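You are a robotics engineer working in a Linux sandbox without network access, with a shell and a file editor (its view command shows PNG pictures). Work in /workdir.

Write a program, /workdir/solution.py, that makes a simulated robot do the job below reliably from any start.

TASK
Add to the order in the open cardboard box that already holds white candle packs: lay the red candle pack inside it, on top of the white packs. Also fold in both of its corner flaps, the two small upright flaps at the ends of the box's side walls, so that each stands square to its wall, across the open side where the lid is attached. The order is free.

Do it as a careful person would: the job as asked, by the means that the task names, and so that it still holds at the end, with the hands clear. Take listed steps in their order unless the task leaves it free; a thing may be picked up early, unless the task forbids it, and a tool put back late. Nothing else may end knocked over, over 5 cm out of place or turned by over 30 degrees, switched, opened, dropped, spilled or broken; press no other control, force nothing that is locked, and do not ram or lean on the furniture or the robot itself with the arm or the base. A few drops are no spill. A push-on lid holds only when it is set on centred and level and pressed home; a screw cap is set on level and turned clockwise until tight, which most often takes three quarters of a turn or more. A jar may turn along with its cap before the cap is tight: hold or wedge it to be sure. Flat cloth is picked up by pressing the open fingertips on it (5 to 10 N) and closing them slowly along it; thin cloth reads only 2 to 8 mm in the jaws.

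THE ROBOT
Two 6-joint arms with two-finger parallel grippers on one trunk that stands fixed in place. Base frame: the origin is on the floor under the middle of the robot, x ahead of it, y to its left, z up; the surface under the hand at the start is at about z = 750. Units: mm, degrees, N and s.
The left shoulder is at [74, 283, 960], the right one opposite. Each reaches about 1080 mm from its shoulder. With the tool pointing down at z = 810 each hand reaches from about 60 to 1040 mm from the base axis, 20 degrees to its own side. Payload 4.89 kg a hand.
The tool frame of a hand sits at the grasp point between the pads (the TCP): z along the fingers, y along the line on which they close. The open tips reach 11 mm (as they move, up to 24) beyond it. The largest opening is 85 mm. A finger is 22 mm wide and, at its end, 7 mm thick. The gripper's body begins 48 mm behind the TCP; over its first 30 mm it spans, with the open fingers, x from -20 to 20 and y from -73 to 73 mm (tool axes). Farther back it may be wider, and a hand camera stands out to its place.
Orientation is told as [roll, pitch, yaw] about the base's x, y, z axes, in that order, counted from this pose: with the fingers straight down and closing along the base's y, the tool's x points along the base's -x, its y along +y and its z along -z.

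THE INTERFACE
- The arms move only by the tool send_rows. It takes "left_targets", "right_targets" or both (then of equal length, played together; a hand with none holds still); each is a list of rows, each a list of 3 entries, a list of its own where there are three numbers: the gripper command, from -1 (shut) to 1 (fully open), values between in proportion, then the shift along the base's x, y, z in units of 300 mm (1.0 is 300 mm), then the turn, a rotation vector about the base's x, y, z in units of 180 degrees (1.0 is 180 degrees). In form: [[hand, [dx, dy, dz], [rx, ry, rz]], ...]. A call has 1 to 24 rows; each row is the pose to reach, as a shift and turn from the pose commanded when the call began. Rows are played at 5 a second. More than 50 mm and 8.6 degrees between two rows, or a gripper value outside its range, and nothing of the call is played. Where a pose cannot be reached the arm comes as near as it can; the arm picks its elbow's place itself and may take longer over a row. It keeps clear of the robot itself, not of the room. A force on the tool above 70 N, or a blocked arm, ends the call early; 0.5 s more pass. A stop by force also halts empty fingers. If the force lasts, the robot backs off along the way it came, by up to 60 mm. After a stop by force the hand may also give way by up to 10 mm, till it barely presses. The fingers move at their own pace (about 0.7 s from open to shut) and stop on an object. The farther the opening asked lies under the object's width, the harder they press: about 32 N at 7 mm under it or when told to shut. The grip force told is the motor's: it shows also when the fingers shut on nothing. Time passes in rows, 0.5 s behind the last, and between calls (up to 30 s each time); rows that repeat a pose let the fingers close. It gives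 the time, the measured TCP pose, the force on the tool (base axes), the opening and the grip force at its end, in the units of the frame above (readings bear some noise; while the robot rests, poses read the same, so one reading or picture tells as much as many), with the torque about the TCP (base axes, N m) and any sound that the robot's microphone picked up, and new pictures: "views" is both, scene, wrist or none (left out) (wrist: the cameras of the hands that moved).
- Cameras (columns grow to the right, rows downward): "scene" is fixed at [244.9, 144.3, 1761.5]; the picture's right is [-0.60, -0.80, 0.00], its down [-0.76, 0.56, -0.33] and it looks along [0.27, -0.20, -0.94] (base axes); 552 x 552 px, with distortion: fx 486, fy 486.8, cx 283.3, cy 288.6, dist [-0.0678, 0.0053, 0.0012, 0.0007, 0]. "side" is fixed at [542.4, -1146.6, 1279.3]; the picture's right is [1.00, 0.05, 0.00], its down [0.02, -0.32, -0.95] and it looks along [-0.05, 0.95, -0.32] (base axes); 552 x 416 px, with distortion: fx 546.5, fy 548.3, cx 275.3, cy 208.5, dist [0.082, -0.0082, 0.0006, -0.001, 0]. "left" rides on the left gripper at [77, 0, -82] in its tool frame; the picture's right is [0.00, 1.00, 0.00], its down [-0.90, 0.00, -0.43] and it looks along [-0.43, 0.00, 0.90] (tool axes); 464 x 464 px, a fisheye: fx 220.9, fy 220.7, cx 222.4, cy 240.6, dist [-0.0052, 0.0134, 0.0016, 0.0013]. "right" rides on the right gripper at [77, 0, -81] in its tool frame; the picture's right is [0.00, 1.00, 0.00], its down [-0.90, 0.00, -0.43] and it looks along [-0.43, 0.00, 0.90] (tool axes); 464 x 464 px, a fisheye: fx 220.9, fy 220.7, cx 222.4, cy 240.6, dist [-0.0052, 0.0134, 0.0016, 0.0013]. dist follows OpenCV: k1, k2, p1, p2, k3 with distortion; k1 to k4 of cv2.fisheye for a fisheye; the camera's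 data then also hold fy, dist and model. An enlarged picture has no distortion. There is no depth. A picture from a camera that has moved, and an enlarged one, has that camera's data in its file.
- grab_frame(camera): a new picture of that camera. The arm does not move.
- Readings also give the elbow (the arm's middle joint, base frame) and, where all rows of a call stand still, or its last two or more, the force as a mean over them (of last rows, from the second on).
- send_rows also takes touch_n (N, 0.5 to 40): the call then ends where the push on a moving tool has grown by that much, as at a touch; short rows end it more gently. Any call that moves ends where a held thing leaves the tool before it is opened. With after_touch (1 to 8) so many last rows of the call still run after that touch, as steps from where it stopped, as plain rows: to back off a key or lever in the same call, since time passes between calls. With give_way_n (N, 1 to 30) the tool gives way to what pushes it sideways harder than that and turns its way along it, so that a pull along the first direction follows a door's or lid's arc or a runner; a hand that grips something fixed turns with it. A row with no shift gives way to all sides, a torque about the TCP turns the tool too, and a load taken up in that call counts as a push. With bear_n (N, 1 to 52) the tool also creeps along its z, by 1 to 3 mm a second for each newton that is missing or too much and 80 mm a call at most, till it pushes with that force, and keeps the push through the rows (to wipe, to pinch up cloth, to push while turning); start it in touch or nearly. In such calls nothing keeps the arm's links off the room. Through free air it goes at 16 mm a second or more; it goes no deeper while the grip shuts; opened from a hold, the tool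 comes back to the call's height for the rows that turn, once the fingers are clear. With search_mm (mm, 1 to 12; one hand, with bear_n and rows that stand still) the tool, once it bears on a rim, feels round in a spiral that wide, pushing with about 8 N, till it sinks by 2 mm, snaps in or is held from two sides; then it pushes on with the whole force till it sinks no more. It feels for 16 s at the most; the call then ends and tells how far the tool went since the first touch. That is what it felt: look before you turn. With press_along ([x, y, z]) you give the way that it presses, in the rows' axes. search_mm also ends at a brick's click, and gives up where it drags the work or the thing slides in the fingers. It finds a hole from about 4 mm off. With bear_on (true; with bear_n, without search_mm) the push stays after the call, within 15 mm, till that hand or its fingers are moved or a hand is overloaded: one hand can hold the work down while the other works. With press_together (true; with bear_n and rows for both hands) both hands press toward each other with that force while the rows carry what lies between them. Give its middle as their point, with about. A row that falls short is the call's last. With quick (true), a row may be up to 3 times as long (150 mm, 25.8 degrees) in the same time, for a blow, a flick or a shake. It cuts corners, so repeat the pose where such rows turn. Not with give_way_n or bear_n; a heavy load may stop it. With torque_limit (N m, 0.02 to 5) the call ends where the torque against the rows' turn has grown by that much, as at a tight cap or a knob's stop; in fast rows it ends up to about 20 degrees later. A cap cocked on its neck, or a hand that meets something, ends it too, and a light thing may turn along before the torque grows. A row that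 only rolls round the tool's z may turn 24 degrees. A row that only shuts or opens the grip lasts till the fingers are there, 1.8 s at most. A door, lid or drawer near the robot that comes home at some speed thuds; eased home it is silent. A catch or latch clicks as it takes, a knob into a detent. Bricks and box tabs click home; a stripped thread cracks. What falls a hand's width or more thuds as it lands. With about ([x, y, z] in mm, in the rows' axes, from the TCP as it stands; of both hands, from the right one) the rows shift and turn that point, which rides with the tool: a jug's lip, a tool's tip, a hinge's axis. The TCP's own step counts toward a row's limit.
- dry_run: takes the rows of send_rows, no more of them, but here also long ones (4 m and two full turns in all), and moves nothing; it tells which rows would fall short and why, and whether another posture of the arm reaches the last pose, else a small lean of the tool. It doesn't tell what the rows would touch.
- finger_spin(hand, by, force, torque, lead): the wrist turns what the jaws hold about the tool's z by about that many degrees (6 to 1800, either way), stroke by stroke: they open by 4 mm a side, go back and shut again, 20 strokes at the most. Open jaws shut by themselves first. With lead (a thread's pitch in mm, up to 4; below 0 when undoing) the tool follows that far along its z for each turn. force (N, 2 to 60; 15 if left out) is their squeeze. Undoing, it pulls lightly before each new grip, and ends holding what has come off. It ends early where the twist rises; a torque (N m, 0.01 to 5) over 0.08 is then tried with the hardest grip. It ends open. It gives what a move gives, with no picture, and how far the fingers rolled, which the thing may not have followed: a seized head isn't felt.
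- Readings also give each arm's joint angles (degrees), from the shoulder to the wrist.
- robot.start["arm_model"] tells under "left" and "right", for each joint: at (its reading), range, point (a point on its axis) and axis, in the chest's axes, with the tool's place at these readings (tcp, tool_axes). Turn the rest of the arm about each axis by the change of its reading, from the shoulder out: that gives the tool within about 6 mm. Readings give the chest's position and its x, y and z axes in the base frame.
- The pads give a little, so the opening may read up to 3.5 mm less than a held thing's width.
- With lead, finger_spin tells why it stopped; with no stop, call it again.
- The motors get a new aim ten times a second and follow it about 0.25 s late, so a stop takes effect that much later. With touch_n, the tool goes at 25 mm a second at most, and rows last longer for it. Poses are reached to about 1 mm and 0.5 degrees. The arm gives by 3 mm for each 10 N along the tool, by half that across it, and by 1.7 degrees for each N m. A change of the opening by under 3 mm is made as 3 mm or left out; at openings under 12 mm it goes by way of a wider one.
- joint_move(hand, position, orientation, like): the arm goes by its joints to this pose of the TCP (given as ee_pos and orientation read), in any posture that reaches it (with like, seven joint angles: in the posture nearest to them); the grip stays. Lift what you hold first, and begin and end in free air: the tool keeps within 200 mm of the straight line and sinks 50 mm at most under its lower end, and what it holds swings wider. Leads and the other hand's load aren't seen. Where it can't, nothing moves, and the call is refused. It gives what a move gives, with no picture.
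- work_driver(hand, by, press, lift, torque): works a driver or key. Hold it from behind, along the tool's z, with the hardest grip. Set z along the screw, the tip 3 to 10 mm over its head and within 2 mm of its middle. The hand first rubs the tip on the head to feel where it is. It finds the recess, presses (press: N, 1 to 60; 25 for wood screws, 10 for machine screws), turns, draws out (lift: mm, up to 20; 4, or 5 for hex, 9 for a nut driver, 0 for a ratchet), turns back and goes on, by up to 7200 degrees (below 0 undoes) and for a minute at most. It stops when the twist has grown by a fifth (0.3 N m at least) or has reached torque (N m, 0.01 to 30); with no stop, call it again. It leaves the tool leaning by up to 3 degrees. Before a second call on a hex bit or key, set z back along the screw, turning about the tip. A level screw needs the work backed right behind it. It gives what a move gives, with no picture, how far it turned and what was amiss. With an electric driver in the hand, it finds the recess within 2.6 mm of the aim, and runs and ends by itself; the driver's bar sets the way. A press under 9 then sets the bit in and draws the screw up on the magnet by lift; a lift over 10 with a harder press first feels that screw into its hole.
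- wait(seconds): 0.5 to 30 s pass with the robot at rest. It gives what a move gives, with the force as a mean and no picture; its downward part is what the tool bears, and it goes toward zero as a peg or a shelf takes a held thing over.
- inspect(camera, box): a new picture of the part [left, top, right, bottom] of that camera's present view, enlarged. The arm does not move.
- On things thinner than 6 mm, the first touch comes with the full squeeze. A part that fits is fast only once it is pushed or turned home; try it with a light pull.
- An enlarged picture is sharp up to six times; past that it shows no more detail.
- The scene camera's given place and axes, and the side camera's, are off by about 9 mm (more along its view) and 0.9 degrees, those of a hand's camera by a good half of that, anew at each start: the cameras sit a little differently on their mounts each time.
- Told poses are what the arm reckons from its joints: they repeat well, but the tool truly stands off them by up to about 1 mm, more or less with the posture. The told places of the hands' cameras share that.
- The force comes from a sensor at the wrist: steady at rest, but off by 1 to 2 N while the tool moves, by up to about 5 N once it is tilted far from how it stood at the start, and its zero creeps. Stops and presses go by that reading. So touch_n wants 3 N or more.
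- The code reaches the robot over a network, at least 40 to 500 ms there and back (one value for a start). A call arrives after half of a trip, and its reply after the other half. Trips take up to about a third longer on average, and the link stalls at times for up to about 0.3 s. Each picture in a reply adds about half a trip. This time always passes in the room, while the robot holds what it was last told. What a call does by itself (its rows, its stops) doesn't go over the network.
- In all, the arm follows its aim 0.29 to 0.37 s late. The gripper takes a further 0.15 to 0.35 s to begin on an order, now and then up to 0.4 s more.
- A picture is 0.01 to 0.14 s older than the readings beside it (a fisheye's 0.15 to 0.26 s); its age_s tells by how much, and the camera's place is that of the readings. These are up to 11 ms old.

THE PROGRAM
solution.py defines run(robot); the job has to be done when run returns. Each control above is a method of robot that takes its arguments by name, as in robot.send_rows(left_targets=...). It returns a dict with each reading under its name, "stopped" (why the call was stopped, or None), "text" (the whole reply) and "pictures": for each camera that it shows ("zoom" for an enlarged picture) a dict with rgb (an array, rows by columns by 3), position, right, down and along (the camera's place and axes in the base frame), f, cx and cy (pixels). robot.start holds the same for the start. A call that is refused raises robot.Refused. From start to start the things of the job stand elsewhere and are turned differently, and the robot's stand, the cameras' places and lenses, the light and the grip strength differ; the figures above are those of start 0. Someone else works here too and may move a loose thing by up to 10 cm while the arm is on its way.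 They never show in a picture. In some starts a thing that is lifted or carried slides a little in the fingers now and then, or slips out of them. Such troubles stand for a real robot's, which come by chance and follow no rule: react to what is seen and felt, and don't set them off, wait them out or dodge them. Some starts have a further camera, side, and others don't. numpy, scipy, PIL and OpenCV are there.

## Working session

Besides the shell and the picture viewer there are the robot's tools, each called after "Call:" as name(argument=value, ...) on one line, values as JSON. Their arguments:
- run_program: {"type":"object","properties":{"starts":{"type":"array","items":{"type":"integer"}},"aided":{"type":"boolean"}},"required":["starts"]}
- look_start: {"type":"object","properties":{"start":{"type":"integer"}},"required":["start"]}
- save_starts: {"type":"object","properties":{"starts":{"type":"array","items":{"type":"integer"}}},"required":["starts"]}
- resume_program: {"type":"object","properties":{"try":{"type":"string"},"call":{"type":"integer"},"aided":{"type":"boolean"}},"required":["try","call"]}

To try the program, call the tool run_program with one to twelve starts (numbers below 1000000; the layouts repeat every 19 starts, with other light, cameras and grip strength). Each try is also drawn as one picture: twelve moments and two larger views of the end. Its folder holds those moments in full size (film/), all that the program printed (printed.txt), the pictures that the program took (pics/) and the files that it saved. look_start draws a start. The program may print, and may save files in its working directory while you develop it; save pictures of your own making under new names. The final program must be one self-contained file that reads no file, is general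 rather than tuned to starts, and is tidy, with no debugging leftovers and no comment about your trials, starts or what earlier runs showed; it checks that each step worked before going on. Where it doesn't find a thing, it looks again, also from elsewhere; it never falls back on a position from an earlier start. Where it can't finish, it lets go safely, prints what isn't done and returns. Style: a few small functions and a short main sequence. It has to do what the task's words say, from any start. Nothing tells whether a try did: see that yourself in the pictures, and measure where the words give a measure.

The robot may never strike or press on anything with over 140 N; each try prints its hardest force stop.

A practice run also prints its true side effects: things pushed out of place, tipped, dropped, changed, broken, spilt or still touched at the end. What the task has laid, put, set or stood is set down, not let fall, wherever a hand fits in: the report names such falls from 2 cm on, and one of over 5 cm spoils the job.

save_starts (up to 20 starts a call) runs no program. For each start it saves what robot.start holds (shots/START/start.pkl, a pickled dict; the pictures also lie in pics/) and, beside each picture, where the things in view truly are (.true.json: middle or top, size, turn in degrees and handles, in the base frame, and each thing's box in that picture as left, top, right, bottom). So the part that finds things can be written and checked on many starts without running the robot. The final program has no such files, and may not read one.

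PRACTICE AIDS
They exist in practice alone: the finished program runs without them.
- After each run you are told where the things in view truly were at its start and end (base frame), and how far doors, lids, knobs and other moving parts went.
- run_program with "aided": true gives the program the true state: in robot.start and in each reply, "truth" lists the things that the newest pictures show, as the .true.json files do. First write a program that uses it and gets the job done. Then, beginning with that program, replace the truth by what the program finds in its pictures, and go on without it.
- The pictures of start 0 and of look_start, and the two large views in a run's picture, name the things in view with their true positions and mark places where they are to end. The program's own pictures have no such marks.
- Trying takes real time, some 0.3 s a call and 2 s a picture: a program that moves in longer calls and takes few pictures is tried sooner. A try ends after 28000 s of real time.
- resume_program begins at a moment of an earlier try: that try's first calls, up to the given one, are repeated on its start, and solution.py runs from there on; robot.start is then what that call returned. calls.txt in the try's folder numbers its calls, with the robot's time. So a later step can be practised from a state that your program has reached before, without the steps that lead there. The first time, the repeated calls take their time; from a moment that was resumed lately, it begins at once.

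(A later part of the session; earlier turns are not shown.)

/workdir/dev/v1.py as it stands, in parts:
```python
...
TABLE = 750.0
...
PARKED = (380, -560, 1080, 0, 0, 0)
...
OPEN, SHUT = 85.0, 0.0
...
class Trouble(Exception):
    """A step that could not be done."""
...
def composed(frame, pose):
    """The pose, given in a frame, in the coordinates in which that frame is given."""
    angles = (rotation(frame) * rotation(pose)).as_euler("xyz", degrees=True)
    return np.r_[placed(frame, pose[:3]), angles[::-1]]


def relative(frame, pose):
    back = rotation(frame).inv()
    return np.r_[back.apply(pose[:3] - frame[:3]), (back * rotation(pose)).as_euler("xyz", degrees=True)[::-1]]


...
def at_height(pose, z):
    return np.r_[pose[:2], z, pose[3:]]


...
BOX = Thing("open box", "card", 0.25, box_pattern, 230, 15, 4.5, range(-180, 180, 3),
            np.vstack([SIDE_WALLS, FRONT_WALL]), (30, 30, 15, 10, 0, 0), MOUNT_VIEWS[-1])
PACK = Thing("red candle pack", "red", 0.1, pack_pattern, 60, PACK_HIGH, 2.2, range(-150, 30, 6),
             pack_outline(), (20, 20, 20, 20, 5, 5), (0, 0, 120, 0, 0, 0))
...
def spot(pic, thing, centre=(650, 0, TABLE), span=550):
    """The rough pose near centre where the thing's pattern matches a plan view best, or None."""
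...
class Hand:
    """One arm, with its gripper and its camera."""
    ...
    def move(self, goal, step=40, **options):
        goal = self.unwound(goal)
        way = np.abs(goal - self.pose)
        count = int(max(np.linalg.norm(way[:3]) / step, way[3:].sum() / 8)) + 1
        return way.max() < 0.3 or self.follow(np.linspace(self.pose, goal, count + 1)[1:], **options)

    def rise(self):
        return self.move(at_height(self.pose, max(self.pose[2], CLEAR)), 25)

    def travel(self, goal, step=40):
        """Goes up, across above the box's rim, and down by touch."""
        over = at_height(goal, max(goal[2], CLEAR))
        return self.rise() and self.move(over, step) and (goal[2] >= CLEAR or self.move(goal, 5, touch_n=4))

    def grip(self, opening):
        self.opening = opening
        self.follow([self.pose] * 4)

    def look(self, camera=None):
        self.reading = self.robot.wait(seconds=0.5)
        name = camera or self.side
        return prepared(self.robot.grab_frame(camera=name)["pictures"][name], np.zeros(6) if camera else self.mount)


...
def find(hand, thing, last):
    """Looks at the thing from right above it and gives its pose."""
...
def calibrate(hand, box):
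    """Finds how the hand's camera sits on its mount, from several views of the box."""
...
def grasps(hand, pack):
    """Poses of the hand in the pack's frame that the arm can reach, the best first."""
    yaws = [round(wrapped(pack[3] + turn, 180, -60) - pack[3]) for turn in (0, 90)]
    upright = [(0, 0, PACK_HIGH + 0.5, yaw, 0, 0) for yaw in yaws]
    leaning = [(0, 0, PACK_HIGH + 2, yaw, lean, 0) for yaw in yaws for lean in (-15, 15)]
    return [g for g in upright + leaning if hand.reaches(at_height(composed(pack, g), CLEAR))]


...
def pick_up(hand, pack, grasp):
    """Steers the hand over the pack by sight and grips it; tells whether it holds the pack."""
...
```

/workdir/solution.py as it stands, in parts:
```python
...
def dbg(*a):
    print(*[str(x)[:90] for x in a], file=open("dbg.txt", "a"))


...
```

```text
truly, at the start (base frame, mm): candle pack middle [675.0, -82.0, 758.0], turned 144.0 degrees; inside of the open box top [819.0, 117.0, 752.0], turned 0.0 degrees; open box right corner flap middle [898.0, 222.0, 786.0], turned to 42.0 degrees (shut 90.0, open 0.0); open box left corner flap middle [734.0, 226.0, 786.0], turned to 30.0 degrees (shut 90.0, open 0.0); open box left side flap middle [687.0, 346.0, 755.0], turned to 7.0 degrees (shut 90.0, open 0.0); open box tuck flap middle [819.0, 461.0, 759.0], turned to 14.0 degrees (shut 90.0, open 0.0); open box lid middle [819.0, 349.0, 751.0], turned to -0.0 degrees (shut 90.0, open 0.0); candle pack middle [550.0, 50.0, 758.0], turned -90.0 degrees; top blank left front corner flap middle [784.0, -205.0, 757.0], turned to 0.0 degrees (shut 90.0, open 0.0); third blank left front corner flap middle [780.0, -206.0, 755.0], turned to 0.0 degrees (shut 90.0, open 0.0); second blank left front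 corner flap middle [780.0, -203.0, 753.0], turned to 0.0 degrees (shut 90.0, open 0.0); bottom blank left front corner flap middle [776.0, -206.0, 751.0], turned to 0.0 degrees (shut 90.0, open 0.0); top blank locking flap middle [707.0, -343.0, 757.0], turned to -0.0 degrees (shut 90.0, open 0.0); second blank locking flap middle [703.0, -341.0, 753.0], turned to -0.0 degrees (shut 90.0, open 0.0); third blank locking flap middle [705.0, -345.0, 755.0], turned to -0.0 degrees (shut 90.0, open 0.0); bottom blank locking flap middle [701.0, -345.0, 751.0], turned to -0.0 degrees (shut 90.0, open 0.0)
truly, at the end (base frame, mm): candle pack middle [820.0, 116.0, 777.0], turned 91.0 degrees; inside of the open box top [819.0, 117.0, 752.0], turned 0.0 degrees; open box right corner flap middle [887.0, 196.0, 786.0], turned to 90.3 degrees (shut 90.0, open 0.0); open box left corner flap middle [751.0, 196.0, 786.0], turned to 90.1 degrees (shut 90.0, open 0.0); open box left side flap middle [687.0, 346.0, 755.0], turned to 6.9 degrees (shut 90.0, open 0.0); open box tuck flap middle [819.0, 461.0, 759.0], turned to 14.2 degrees (shut 90.0, open 0.0); open box lid middle [819.0, 349.0, 751.0], turned to -0.0 degrees (shut 90.0, open 0.0); open box back wall middle [819.0, 234.0, 751.0], turned to 0.0 degrees (shut 90.0, open 0.0)
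truly, parts that move: open box right corner flap turns from 90 (shut) to 0 (open) degrees: 42 at the start, 42 to 90.3 on the way, 90.3 at the end; open box left corner flap turns from 90 (shut) to 0 (open) degrees: 30 at the start, 30 to 90.1 on the way, 90.1 at the end; open box left side flap turns from 90 (shut) to 0 (open) degrees: 7 at the start, 6.9 to 7 on the way, 6.9 at the end; open box tuck flap turns from 90 (shut) to 0 (open) degrees: 14 at the start, 14 to 14.2 on the way, 14.2 at the end; open box lid turns from 90 (shut) to 0 (open) degrees: -0 at the start, -0 to -0 on the way, -0 at the end; top blank left front corner flap turns from 90 (shut) to 0 (open) degrees: 0 at the start, 0 to 0 on the way, 0 at the end; third blank left front corner flap turns from 90 (shut) to 0 (open) degrees: 0 at the start, 0 to 0 on the way, 0 at the end; second blank left front corner flap turns from 90 (shut) to 0 (open) degrees: 0 at the start, 0 to 0 on the way, 0 at the end

start 107: the program ran to its end; ended at 130 s after 82 calls; force stops 0; side effects: none; picture: runs/011_start107/film.png
truly, at the start (base frame, mm): candle pack middle [441.0, -98.0, 758.0], turned -130.0 degrees; inside of the open box top [814.0, 183.0, 752.0], turned 18.0 degrees; open box right corner flap middle [858.0, 307.0, 786.0], turned to 42.0 degrees (shut 90.0, open 0.0); open box left corner flap middle [700.0, 261.0, 786.0], turned to 30.0 degrees (shut 90.0, open 0.0); candle pack middle [550.0, 0.0, 758.0], turned -90.0 degrees; open box left side flap middle [618.0, 361.0, 755.0], turned to 7.0 degrees (shut 90.0, open 0.0); open box tuck flap middle [709.0, 510.0, 759.0], turned to 14.0 degrees (shut 90.0, open 0.0); candle pack middle [773.0, 130.0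, 760.0], turned 20.0 degrees; open box lid middle [743.0, 404.0, 751.0], turned to -0.0 degrees (shut 90.0, open 0.0); candle pack middle [751.0, 208.0, 760.0], turned 18.0 degrees; open cardboard box middle [815.0, 180.0, 785.0], turned 18.0 degrees; second blank left front corner flap middle [780.0, -253.0, 753.0], turned to 0.0 degrees (shut 90.0, open 0.0); bottom blank left front corner flap middle [776.0, -256.0, 751.0], turned to 0.0 degrees (shut 90.0, open 0.0); third blank left front corner flap middle [780.0, -256.0, 755.0], turned to 0.0 degrees (shut 90.0, open 0.0); top blank left front corner flap middle [784.0, -255.0, 757.0], turned to 0.0 degrees (shut 90.0, open 0.0); open box back wall middle [778.0, 294.0, 751.0], turned to 0.0 degrees (shut 90.0, open 0.0)
truly, at the end (base frame, mm): candle pack middle [815.0, 183.0, 777.0], turned -72.0 degrees; inside of the open box top [814.0, 183.0, 752.0], turned 18.0 degrees; open box right corner flap middle [855.0, 279.0, 786.0], turned to 89.3 degrees (shut 90.0, open 0.0); open box left corner flap middle [725.0, 238.0, 786.0], turned to 88.7 degrees (shut 90.0, open 0.0); open box left side flap middle [618.0, 361.0, 755.0], turned to 6.9 degrees (shut 90.0, open 0.0); open box tuck flap middle [709.0, 510.0, 759.0], turned to 14.2 degrees (shut 90.0, open 0.0); open box lid middle [743.0, 404.0, 751.0], turned to -0.0 degrees (shut 90.0, open 0.0); open box back wall middle [778.0, 294.0, 751.0], turned to 0.0 degrees (shut 90.0, open 0.0); candle pack middle [751.0, 206.0, 760.0], turned 19.0 degrees
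truly, parts that move: open box right corner flap turns from 90 (shut) to 0 (open) degrees: 42 at the start, 42 to 89.3 on the way, 89.3 at the end; open box left corner flap turns from 90 (shut) to 0 (open) degrees: 30 at the start, 30 to 88.7 on the way, 88.7 at the end; open box left side flap turns from 90 (shut) to 0 (open) degrees: 7 at the start, 6.9 to 7 on the way, 6.9 at the end; open box tuck flap turns from 90 (shut) to 0 (open) degrees: 14 at the start, 14 to 14.2 on the way, 14.2 at the end; open box lid turns from 90 (shut) to 0 (open) degrees: -0 at the start, -0 to -0 on the way, -0 at the end; second blank left front corner flap turns from 90 (shut) to 0 (open) degrees: 0 at the start, 0 to 0 on the way, 0 at the end; bottom blank left front corner flap turns from 90 (shut) to 0 (open) degrees: 0 at the start, 0 to 0 on the way, 0 at the end; third blank left front corner flap turns from 90 (shut) to 0 (open) degrees: 0 at the start, 0 to 0 on the way, 0 at the end

start 108: the program ran to its end; ended at 115 s after 85 calls; force stops 0; side effects: none; picture: runs/011_start108/film.png
truly, at the start (base frame, mm): candle pack middle [697.0, -77.0, 758.0], turned -146.0 degrees; inside of the open box top [784.0, 111.0, 752.0], turned 9.0 degrees; open box right corner flap middle [846.0, 227.0, 786.0], turned to 42.0 degrees (shut 90.0, open 0.0); open box left corner flap middle [683.0, 205.0, 786.0], turned to 30.0 degrees (shut 90.0, open 0.0); candle pack middle [500.0, 0.0, 758.0], turned -90.0 degrees; top blank left front corner flap middle [734.0, -255.0, 757.0], turned to 0.0 degrees (shut 90.0, open 0.0); third blank left front corner flap middle [730.0, -256.0, 755.0], turned to 0.0 degrees (shut 90.0, open 0.0);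 second blank left front corner flap middle [730.0, -253.0, 753.0], turned to 0.0 degrees (shut 90.0, open 0.0); bottom blank left front corner flap middle [726.0, -256.0, 751.0], turned to 0.0 degrees (shut 90.0, open 0.0); candle pack middle [734.0, 65.0, 760.0], turned 11.0 degrees; open cardboard box middle [784.0, 108.0, 785.0], turned 9.0 degrees; open box left side flap middle [618.0, 317.0, 755.0], turned to 7.0 degrees (shut 90.0, open 0.0); third blank left side wall middle [846.0, -255.0, 755.0], turned to -0.0 degrees (shut 90.0, open 0.0); top blank left side wall middle [850.0, -255.0, 757.0], turned to -0.0 degrees (shut 90.0, open 0.0); second blank left side wall middle [846.0, -254.0, 753.0], turned to -0.0 degrees (shut 90.0, open 0.0); clear wrapper middle [877.0, -162.0, 751.0], its own corners [[808.0, -109.0, 753.0], [802.0, -208.0, 752.0], [952.0, -216.0, 750.0], [957.0, -116.0, 750.0]], 100% lying open
truly, at the end (base frame, mm): candle pack middle [785.0, 110.0, 777.0], turned -81.0 degrees; inside of the open box top [784.0, 111.0, 752.0], turned 9.0 degrees; open box right corner flap middle [838.0, 200.0, 786.0], turned to 89.7 degrees (shut 90.0, open 0.0); open box left corner flap middle [704.0, 179.0, 786.0], turned to 89.3 degrees (shut 90.0, open 0.0); open box left side flap middle [618.0, 317.0, 755.0], turned to 6.8 degrees (shut 90.0, open 0.0); open box lid middle [747.0, 341.0, 751.0], turned to -0.0 degrees (shut 90.0, open 0.0); candle pack middle [725.0, 143.0, 760.0], turned 10.0 degrees; candle pack middle [500.0, 0.0, 758.0], turned -90.0 degrees
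truly, parts that move: open box right corner flap turns from 90 (shut) to 0 (open) degrees: 42 at the start, 42 to 89.7 on the way, 89.7 at the end; open box left corner flap turns from 90 (shut) to 0 (open) degrees: 30 at the start, 30 to 89.3 on the way, 89.3 at the end; top blank left front corner flap turns from 90 (shut) to 0 (open) degrees: 0 at the start, 0 to 0 on the way, 0 at the end; third blank left front corner flap turns from 90 (shut) to 0 (open) degrees: 0 at the start, 0 to 0 on the way, 0 at the end; second blank left front corner flap turns from 90 (shut) to 0 (open) degrees: 0 at the start, 0 to 0 on the way, 0 at the end; bottom blank left front corner flap turns from 90 (shut) to 0 (open) degrees: 0 at the start, 0 to 0 on the way, 0 at the end; open box left side flap turns from 90 (shut) to 0 (open) degrees: 7 at the start, 6.8 to 7 on the way, 6.8 at the end; third blank left side wall turns from 90 (shut) to 0 (open) degrees: -0 at the start, -0 to -0 on the way, -0 at the end

start 109: the program ran to its end; ended at 96 s after 64 calls; force stops 0; side effects: none; picture: runs/011_start109/film.png
truly, at the start (base frame, mm): candle pack middle [364.0, -131.0, 758.0], turned -49.0 degrees; inside of the open box top [719.0, 67.0, 752.0], turned 0.0 degrees; open box right corner flap middle [798.0, 172.0, 786.0], turned to 42.0 degrees (shut 90.0, open 0.0); open box left corner flap middle [634.0, 176.0, 786.0], turned to 30.0 degrees (shut 90.0, open 0.0); open cardboard box middle [719.0, 64.0, 785.0], turned 0.0 degrees; open box left side flap middle [587.0, 296.0, 755.0], turned to 7.0 degrees (shut 90.0, open 0.0); candle pack middle [663.0, 29.0, 760.0], turned 2.0 degrees; open box tuck flap middle [719.0, 411.0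, 759.0], turned to 14.0 degrees (shut 90.0, open 0.0); open box lid middle [719.0, 299.0, 751.0], turned to -0.0 degrees (shut 90.0, open 0.0); candle pack middle [761.0, 29.0, 760.0], turned 0.0 degrees; top blank left front corner flap middle [684.0, -255.0, 757.0], turned to 0.0 degrees (shut 90.0, open 0.0); third blank left front corner flap middle [680.0, -256.0, 755.0], turned to 0.0 degrees (shut 90.0, open 0.0); second blank left front corner flap middle [680.0, -253.0, 753.0], turned to 0.0 degrees (shut 90.0, open 0.0); bottom blank left front corner flap middle [676.0, -256.0, 751.0], turned to 0.0 degrees (shut 90.0, open 0.0); candle pack middle [666.0, 110.0, 760.0], turned 0.0 degrees; candle pack middle [874.0, -48.0, 791.0], turned -91.0 degrees
truly, at the end (base frame, mm): candle pack middle [719.0, 68.0, 777.0], turned -90.0 degrees; inside of the open box top [719.0, 67.0, 752.0], turned 0.0 degrees; open box right corner flap middle [787.0, 147.0, 786.0], turned to 88.9 degrees (shut 90.0, open 0.0); open box left corner flap middle [651.0, 146.0, 786.0], turned to 89.1 degrees (shut 90.0, open 0.0); open box left side flap middle [587.0, 296.0, 755.0], turned to 6.9 degrees (shut 90.0, open 0.0); open box tuck flap middle [719.0, 411.0, 759.0], turned to 14.2 degrees (shut 90.0, open 0.0); open box lid middle [719.0, 299.0, 751.0], turned to -0.0 degrees (shut 90.0, open 0.0); open box back wall middle [719.0, 184.0, 751.0], turned to 0.0 degrees (shut 90.0, open 0.0); open box right side flap middle [850.0, 296.0, 758.0], turned to 12.9 degrees (shut 90.0, open 0.0); candle pack middle [666.0, 108.0, 760.0], turned 1.0 degrees; candle pack middle [770.0, 107.0, 760.0], turned 0.0 degrees; candle pack middle [663.0, 29.0, 760.0], turned 2.0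 degrees; open cardboard box middle [719.0, 64.0, 785.0], turned 0.0 degrees; third blank locking flap middle [605.0, -395.0, 755.0], turned to -0.0 degrees (shut 90.0, open 0.0); top blank locking flap middle [607.0, -393.0, 757.0], turned to -0.0 degrees (shut 90.0, open 0.0); bottom blank locking flap middle [601.0, -395.0, 751.0], turned to -0.0 degrees (shut 90.0, open 0.0)
truly, parts that move: open box right corner flap turns from 90 (shut) to 0 (open) degrees: 42 at the start, 42 to 88.9 on the way, 88.9 at the end; open box left corner flap turns from 90 (shut) to 0 (open) degrees: 30 at the start, 30 to 89.1 on the way, 89.1 at the end; open box left side flap turns from 90 (shut) to 0 (open) degrees: 7 at the start, 6.9 to 7 on the way, 6.9 at the end; open box tuck flap turns from 90 (shut) to 0 (open) degrees: 14 at the start, 14 to 14.2 on the way, 14.2 at the end; open box lid turns from 90 (shut) to 0 (open) degrees: -0 at the start, -0 to -0 on the way, -0 at the end; top blank left front corner flap turns from 90 (shut) to 0 (open) degrees: 0 at the start, 0 to 0 on the way, 0 at the end; third blank left front corner flap turns from 90 (shut) to 0 (open) degrees: 0 at the start, 0 to 0 on the way, 0 at the end; second blank left front corner flap turns from 90 (shut) to 0 (open) degrees: 0 at the start, 0 to 0 on the way, 0 at the end

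start 110: the program ran to its end; ended at 111 s after 64 calls; force stops 0; side effects: none; picture: runs/011_start110/film.png
truly, at the start (base frame, mm): candle pack middle [634.0, -89.0, 758.0], turned 125.0 degrees; inside of the open box top [823.0, 156.0, 752.0], turned -3.0 degrees; open box right corner flap middle [907.0, 257.0, 786.0], turned to 42.0 degrees (shut 90.0, open 0.0); open box left corner flap middle [743.0, 269.0, 786.0], turned to 30.0 degrees (shut 90.0, open 0.0); candle pack middle [500.0, 50.0, 758.0], turned -90.0 degrees; top blank left front corner flap middle [734.0, -205.0, 757.0], turned to 0.0 degrees (shut 90.0, open 0.0); third blank left front corner flap middle [730.0, -206.0, 755.0], turned to 0.0 degrees (shut 90.0, open 0.0); second blank left front corner flap middle [730.0, -203.0, 753.0], turned to 0.0 degrees (shut 90.0, open 0.0); bottom blank left front corner flap middle [726.0, -206.0, 751.0], turned to 0.0 degrees (shut 90.0, open 0.0); open box left side flap middle [702.0, 391.0, 755.0], turned to 7.0 degrees (shut 90.0, open 0.0); top blank locking flap middle [657.0, -343.0, 757.0], turned to -0.0 degrees (shut 90.0, open 0.0); second blank locking flap middle [653.0, -341.0, 753.0], turned to -0.0 degrees (shut 90.0, open 0.0); third blank locking flap middle [655.0, -345.0, 755.0], turned to -0.0 degrees (shut 90.0, open 0.0); bottom blank locking flap middle [651.0, -345.0, 751.0], turned to -0.0 degrees (shut 90.0, open 0.0); top blank rim fold middle [693.0, -343.0, 757.0], turned to -0.0 degrees (shut 90.0, open 0.0); bottom blank rim fold middle [687.0, -344.0, 751.0], turned to -0.0 degrees (shut 90.0, open 0.0)
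truly, at the end (base frame, mm): candle pack middle [823.0, 155.0, 777.0], turned 88.0 degrees; inside of the open box top [823.0, 156.0, 752.0], turned -3.0 degrees; open box right corner flap middle [895.0, 232.0, 786.0], turned to 89.0 degrees (shut 90.0, open 0.0); open box left corner flap middle [759.0, 238.0, 786.0], turned to 89.8 degrees (shut 90.0, open 0.0); open box left side flap middle [702.0, 391.0, 755.0], turned to 6.9 degrees (shut 90.0, open 0.0)
truly, parts that move: open box right corner flap turns from 90 (shut) to 0 (open) degrees: 42 at the start, 42 to 89 on the way, 89 at the end; open box left corner flap turns from 90 (shut) to 0 (open) degrees: 30 at the start, 30 to 89.8 on the way, 89.8 at the end; top blank left front corner flap turns from 90 (shut) to 0 (open) degrees: 0 at the start, 0 to 0 on the way, 0 at the end; third blank left front corner flap turns from 90 (shut) to 0 (open) degrees: 0 at the start, 0 to 0 on the way, 0 at the end; second blank left front corner flap turns from 90 (shut) to 0 (open) degrees: 0 at the start, 0 to 0 on the way, 0 at the end; bottom blank left front corner flap turns from 90 (shut) to 0 (open) degrees: 0 at the start, 0 to 0 on the way, 0 at the end; open box left side flap turns from 90 (shut) to 0 (open) degrees: 7 at the start, 6.9 to 7 on the way, 6.9 at the end; top blank locking flap turns from 90 (shut) to 0 (open) degrees: -0 at the start, -0 to -0 on the way, -0 at the end

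start 111: the program ran to its end; ended at 118 s after 65 calls; force stops 0; side effects: none; picture: runs/011_start111/film.png
truly, at the start (base frame, mm): candle pack middle [458.0, -260.0, 758.0], turned -148.0 degrees; inside of the open box top [819.0, 67.0, 752.0], turned 0.0 degrees; open box right corner flap middle [898.0, 172.0, 786.0], turned to 42.0 degrees (shut 90.0, open 0.0); open box left corner flap middle [734.0, 176.0, 786.0], turned to 30.0 degrees (shut 90.0, open 0.0); top blank left front corner flap middle [784.0, -255.0, 757.0], turned to 0.0 degrees (shut 90.0, open 0.0); third blank left front corner flap middle [780.0, -256.0, 755.0], turned to 0.0 degrees (shut 90.0, open 0.0); second blank left front corner flap middle [780.0, -253.0, 753.0], turned to 0.0 degrees (shut 90.0, open 0.0); bottom blank left front corner flap middle [776.0, -256.0, 751.0], turned to 0.0 degrees (shut 90.0, open 0.0); open box left side flap middle [687.0, 296.0, 755.0], turned to 7.0 degrees (shut 90.0, open 0.0); candle pack middle [550.0, 0.0, 758.0], turned -90.0 degrees; top blank locking flap middle [707.0, -393.0, 757.0], turned to -0.0 degrees (shut 90.0, open 0.0); second blank locking flap middle [703.0, -391.0, 753.0], turned to -0.0 degrees (shut 90.0, open 0.0); third blank locking flap middle [705.0, -395.0, 755.0], turned to -0.0 degrees (shut 90.0, open 0.0); candle pack middle [763.0, 29.0, 760.0], turned 2.0 degrees; bottom blank locking flap middle [701.0, -395.0, 751.0], turned to -0.0 degrees (shut 90.0, open 0.0); top blank rim fold middle [743.0, -393.0, 757.0], turned to -0.0 degrees (shut 90.0, open 0.0)
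truly, at the end (base frame, mm): candle pack middle [819.0, 66.0, 777.0], turned -89.0 degrees; inside of the open box top [819.0, 67.0, 752.0], turned 0.0 degrees; open box right corner flap middle [887.0, 146.0, 786.0], turned to 89.5 degrees (shut 90.0, open 0.0); open box left corner flap middle [751.0, 146.0, 786.0], turned to 89.8 degrees (shut 90.0, open 0.0); open box left side flap middle [687.0, 296.0, 755.0], turned to 6.9 degrees (shut 90.0, open 0.0); open box tuck flap middle [819.0, 411.0, 759.0], turned to 14.2 degrees (shut 90.0, open 0.0); open box lid middle [819.0, 299.0, 751.0], turned to -0.0 degrees (shut 90.0, open 0.0)
truly, parts that move: open box right corner flap turns from 90 (shut) to 0 (open) degrees: 42 at the start, 42 to 89.5 on the way, 89.5 at the end; open box left corner flap turns from 90 (shut) to 0 (open) degrees: 30 at the start, 30 to 89.8 on the way, 89.8 at the end; top blank left front corner flap turns from 90 (shut) to 0 (open) degrees: 0 at the start, 0 to 0 on the way, 0 at the end; third blank left front corner flap turns from 90 (shut) to 0 (open) degrees: 0 at the start, 0 to 0 on the way, 0 at the end; second blank left front corner flap turns from 90 (shut) to 0 (open) degrees: 0 at the start, 0 to 0 on the way, 0 at the end; bottom blank left front corner flap turns from 90 (shut) to 0 (open) degrees: 0 at the start, 0 to 0 on the way, 0 at the end; open box left side flap turns from 90 (shut) to 0 (open) degrees: 7 at the start, 6.9 to 7 on the way, 6.9 at the end; top blank locking flap turns from 90 (shut) to 0 (open) degrees: -0 at the start, -0 to -0 on the way, -0 at the end
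```

```bash
cd /workdir; for s in 101 102 104 107 108; do echo == $s; grep -v "open box\|^flap\|^calib" runs/011_start$s/dbg.txt | sed 's/the force on the tool changed by.*\[\(.*\)\] \[/TOUCH [\1] [/' | cut -c1-220; done; grep -h "^down" runs/011_start*/dbg.txt | cut -c1-120; grep -h "^flap\|^calib" runs/011_start*/dbg.txt | paste - - -
```

```text
== 101
locate red candle pack [ 409.  -262.4  749.9   -9.3   -0.5   -0.9] 0.98
locate red candle pack [ 409.2 -261.9  750.5   -9.    -0.1   -0.1] 0.99
off [-0.  -0.8 29.7 -0.5  0.   0.2]
grip 75.2 23.1
stop stopped in row 4 (left hand): the held thing left the tool; the commanded pose is now the  [ 409.2 -261.8  859.8   -9.2    0.1   -0.3] [ 408.8 -261.7  860.    -9.2    0.2   -0.2] 68.4
locate red candle pack [ 412.5 -260.2  750.1   -5.7   -0.3   -0.5] 0.97
locate red candle pack [ 412.9 -259.9  750.6   -5.5   -0.1    0.1] 1.0
off [ 0.1  0.  29.5 -0.2 -0.1  0.3]
grip 75.2 23.4
stop stopped in row 15 (left hand): TOUCH [768.4  67.8 786.7 -90.3   0.   -0.1] [768.6  68.1 776.5 -90.    0.    0. ] 75.2
down [768.4  67.8 786.7 -90.3   0.   -0.1] [768.6  68.1 786.5 -90.    0.    0. ] [-0.1, 0.0, 0.2] 75.2
locate red candle pack [768.   69.1 769.2 -89.8   0.9  -0.6] 0.99
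== 102
locate red candle pack [ 597.2 -169.8  749.   -46.8   -0.3   -0.7] 0.97
locate red candle pack [ 597.6 -169.3  750.2  -46.8    0.4   -0.4] 0.99
off [-0.1 -0.4 28.5 -0.1  0.   0.2]
grip 75.5 16.8
stop stopped in row 11 (left hand): the held thing left the tool; the commanded pose is now the [707.   95.3 860.3 -86.4   0.    0. ] [717.3 120.2 860.  -90.    0.    0. ] 68.8
locate red candle pack [684.2  89.5 768.4 -89.4   0.5  -0.8] 0.99
locate red candle pack [684.5  89.1 768.5 -89.3   0.4  -0.5] 0.94
off [-0.7 -0.6 29.5 -0.2 -0.3  0.2]
grip 75.2 16.5
stop stopped in row 15 (left hand): TOUCH [717.5 120.1 787.1 -90.3   0.1  -0.3] [717.3 120.2 776.5 -90.    0.    0. ] 75.2
down [717.5 120.1 787.1 -90.3   0.1  -0.3] [717.3 120.2 786.5 -90.    0.    0. ] [0.5, 0.4, 0.3] 75.2
locate red candle pack [717.  121.1 768.5 -90.1   0.9  -0.4] 1.0
== 104
locate red candle pack [ 587.1 -223.7  751.  -106.8    0.6   -0.8] 0.98
locate red candle pack [ 626.5 -172.   750.  -107.8    0.9    0.6] 0.98
off [ 61.1 -21.4  31.3   1.1  -0.2   0. ]
locate red candle pack [ 626.3 -171.3  749.5 -107.9    2.     1.4] 1.0
locate red candle pack [ 626.  -170.8  750.6 -108.1    1.    -1.2] 1.0
locate red candle pack [ 626.3 -171.8  750.5 -108.     0.3   -0.6] 0.97
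off [-1.2 -0.8 30.2 -0.1 -0.2  0.1]
grip 75.3 16.8
stop stopped in row 16 (left hand): TOUCH [802.1 145.6 786.6 -91.2   0.    0. ] [802.4 146.3 776.5 -91.3   0.    0. ] 75.3
down [802.1 145.6 786.6 -91.2   0.    0. ] [802.4 146.3 786.5 -91.3   0.    0. ] [-0.5, 0.1, 0.7] 75.3
locate red candle pack [802.1 146.3 769.3 -90.6   1.4  -0.4] 0.99
== 107
locate red candle pack [ 441.3  -97.4  750.1 -129.8    0.2   -0.2] 0.98
locate red candle pack [ 495.6 -176.8  750.9 -126.8    0.5    0.1] 0.69
locate red candle pack [ 495.6 -177.3  750.7 -127.4    0.3    0.7] 0.96
locate red candle pack [ 495.7 -177.5  750.  -127.4   -0.1   -0.6] 0.95
locate red candle pack [ 495.7 -178.   749.8 -127.     0.1    0.2] 0.99
off [-0.1 -0.6 30.4 -0.4  0.3  0.1]
grip 75.2 19.7
stop stopped in row 16 (left hand): TOUCH [814.8 183.3 785.9 -72.2   0.    0.2] [814.4 183.6 776.5 -72.2   0.    0. ] 75.2
down [814.8 183.3 785.9 -72.2   0.    0.2] [814.4 183.6 786.5 -72.2   0.    0. ] [0.3, -0.2, 0.5] 75.2
locate red candle pack [814.1 184.1 768.8 -71.8   0.8   0.5] 0.99
== 108
locate red candle pack [ 696.6  -77.1  748.5 -146.2   -0.1   -0.6] 0.97
locate red candle pack [ 697.   -77.8  749.6 -146.     0.3   -0. ] 1.0
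off [ 0.3 -0.6 28.5 -0.1 -0.1 -0.2]
grip 75.2 19.4
stop stopped in row 10 (left hand): the held thing left the tool; the commanded pose is now the [784.6 111.1 816.5 -81.3   0.2  -0.2] [784.  111.1 804.5 -81.2   0.    0. ] 70.9
locate red candle pack [781.9 109.9 768.  -79.7   0.7   0.2] 0.97
locate red candle pack [782.  109.7 768.  -79.7   0.2  -0.1] 1.0
off [ 0.3 -0.2 30.  -0.1  0.1  0.3]
grip 75.2 19.8
stop stopped in row 15 (left hand): TOUCH [784.1 111.  785.3 -81.3   0.2  -0.1] [784.  111.1 776.5 -81.2   0.    0. ] 75.2
down [784.1 111.  785.3 -81.3   0.2  -0.1] [784.  111.1 786.5 -81.2   0.    0. ] [-0.2, 0.2, 0.5] 75.2
locate red candle pack [783.9 110.9 768.  -81.1   0.9   0.2] 0.97
down [818.8  66.6 785.8 -90.1   0.1   0. ] [818.9  66.9 786.5 -90.1   0.    0. ] [0.0, -0.1, 0.8] 75.3
down [768.4  67.8 786.7 -90.3   0.   -0.1] [768.6  68.1 786.5 -90.    0.    0. ] [-0.1, 0.0, 0.2] 75.2
down [717.5 120.1 787.1 -90.3   0.1  -0.3] [717.3 120.2 786.5 -90.    0.    0. ] [0.5, 0.4, 0.3] 75.2
down [769.  117.1 789.1 -90.2   0.2   0. ] [769.  117.5 786.5 -89.9   0.    0. ] [-0.1, 0.2, 1.1] 75.1
down [802.1 145.6 786.6 -91.2   0.    0. ] [802.4 146.3 786.5 -91.3   0.    0. ] [-0.5, 0.1, 0.7] 75.3
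down [747.4 129.7 785.9 -82.9   0.2   0. ] [747.3 130.2 786.5 -83.    0.    0. ] [0.3, 0.2, 0.5] 75.2
down [819.9 116.3 786.1 -90.   -0.1  -0.3] [819.7 116.4 786.5 -90.1   0.    0. ] [0.6, -0.3, 0.8] 75.1
down [814.8 183.3 785.9 -72.2   0.    0.2] [814.4 183.6 786.5 -72.2   0.    0. ] [0.3, -0.2, 0.5] 75.2
down [784.1 111.  785.3 -81.3   0.2  -0.1] [784.  111.1 786.5 -81.2   0.    0. ] [-0.2, 0.2, 0.5] 75.2
down [718.9  67.8 786.6 -90.2   0.1   0.2] [719.1  67.4 786.5 -90.1   0.    0. ] [0.0, 0.6, 0.8] 75.3
down [823.8 156.7 786.4 -92.7   0.   -0.2] [823.7 156.8 786.5 -92.9   0.    0. ] [0.4, 1.1, 0.9] 75.2
down [819.1  67.  789.7 -89.8   0.1   0.1] [819.   67.2 786.5 -90.1   0.    0. ] [-0.7, -0.3, 0.3] 75.2
calib [818.9  66.9 750.   -0.1   0.    0. ] [ 2.   3.9 -1.9 -0.4 -0.2 -0.6] 0.95	flap -1 90.1 1.0	flap 1 90.4 1.0
calib [768.6  68.1 750.   -0.    0.    0. ] [ 1.2 -1.6  9.3  0.7  0.1  0.3] 0.94	flap -1 89.6 1.0	flap 1 88.8 1.0
calib [717.3 120.2 750.   -0.    0.    0. ] [-5.8 -2.6 -4.1  0.3 -0.2  0.4] 0.93	flap -1 90.9 1.0	flap 1 89.7 1.0
calib [769.  117.5 750.    0.1   0.    0. ] [-3.7 -3.7 10.6  0.6 -0.2  0.3] 0.93	flap -1 89.9 1.0	flap 1 90.0 1.0
calib [802.4 146.3 750.   -1.3   0.    0. ] [-2.2 -0.8 -1.4  0.1  0.4 -0.1] 0.93	flap -1 89.9 1.0	flap 1 90.2 1.0
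calib [747.3 130.2 750.    7.    0.    0. ] [-4.  -1.2  3.3  0.5  0.1 -0.6] 0.94	flap -1 89.3 1.0	flap 1 90.2 1.0
calib [819.7 116.4 750.   -0.1   0.    0. ] [-3.4 -5.3  6.7 -0.4  0.   0.2] 0.93	flap -1 90.8 1.0	flap 1 90.6 1.0
calib [814.4 183.6 750.   17.8   0.    0. ] [-4.9  4.5 -5.5  0.3 -0.  -0.4] 0.94	flap -1 89.1 1.0	flap 1 90.1 1.0
calib [784.  111.1 750.    8.8   0.    0. ] [ 0.6  0.7 21.   0.2  0.3 -0.6] 0.95	flap -1 89.7 1.0	flap 1 89.9 1.0
calib [719.1  67.4 750.   -0.1   0.    0. ] [-3.2 -1.5 -0.6  0.4  0.2 -0.2] 0.94	flap -1 90.1 1.0	flap 1 89.8 1.0
calib [823.7 156.8 750.   -2.9   0.    0. ] [-1.8  0.4 -1.2  0.1  0.4  0.4] 0.94	flap -1 90.0 1.0	flap 1 89.0 1.0
calib [819.   67.2 750.   -0.1   0.    0. ] [ 2.9 -0.3  2.9 -0.1 -0.1  0.4] 0.94	flap -1 90.4 1.0	flap 1 90.1 1.0
```

```bash
cd /workdir; cp solution.py dev/v1.py; cat runs/011_start102/calls.txt | sed -n 18,40p; cat > dev/drop_tail.py <<'E'

import pickle
def run(robot):
    Hand(robot, "right").travel(np.array(PARKED))
    hand = Hand(robot, "left")
    scene = hand.look("scene")
    box = calibrate(hand, spot(scene, BOX))
    pack = spot(scene, PACK)
    rng = np.random.default_rng()
    for n in range(6):
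        try:
            for _ in range(3):
                pack = find(hand, PACK, pack)
                grasp = grasps(hand, pack)[0]
                if pick_up(hand, pack, grasp): break
                hand.grip(OPEN)
            else: raise Trouble('no pick')
        except Trouble as t:
            dbg('END', t); return
        hand.rise()
        d = rng.uniform(-35, 35)
        if rng.random() < .5: way = [(-60, -85 + d - 160), (-10, -85 + d + 60)]
        else: way = [(-100 + d - 130, -130), (-100 + d + 55, 0)]
        a, b = (composed(box, (*w, 110, -90, 0, 0)) for w in way)
        if not hand.move(a, 30): hand.grip(OPEN); pack = at_height(hand.pose, TABLE); continue
        poses = np.linspace(a, b, 8)[1:]
        rows = hand.rows(poses)
        for r in rows['left_targets'][4:]: r[0] = 1.0
        hand.opening = OPEN
        hand.reading = robot.send_rows(**rows)
        hand.look()
        hand.travel(composed(box, (-40, -60, 170, -90, 0, 0)))
        pic = hand.look()
        rep = robot.grab_frame(camera='left')
        t = rep['truth'][0]
        rel = relative(box, np.r_[t['centre'], 0, 0, 0])
        dbg('DROP', n, round(d), way[0][0] == -60, t['name'], rel[:3].round(), t.get('yaw'), t.get('tilt'))
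        pickle.dump({'pic': rep['pictures']['left'], 'mount': hand.mount, 'box': box, 'truth': rep['truth']}, open(f'drop{n}.pkl', 'wb'))
        pack = np.r_[t['centre'][:2], t['centre'][2] - 8, -60, 0, 0]
E
cat dev/v1.py dev/drop_tail.py > solution.py
```

```text
18 34.1 s grab_frame
19 37.5 s send_rows
20 38.9 s wait
21 39.4 s grab_frame
22 40.2 s dry_run
23 40.6 s dry_run
24 41.1 s dry_run
25 41.6 s dry_run
26 42.1 s dry_run
27 42.5 s dry_run
28 43.9 s send_rows
29 47.6 s send_rows
30 49.1 s wait
31 49.6 s grab_frame
32 52.2 s send_rows
33 55.3 s send_rows
34 57.2 s send_rows
35 60.4 s send_rows
36 62.7 s send_rows
37 64.0 s send_rows
38 65.5 s wait
39 66.0 s grab_frame
40 66.8 s dry_run
```

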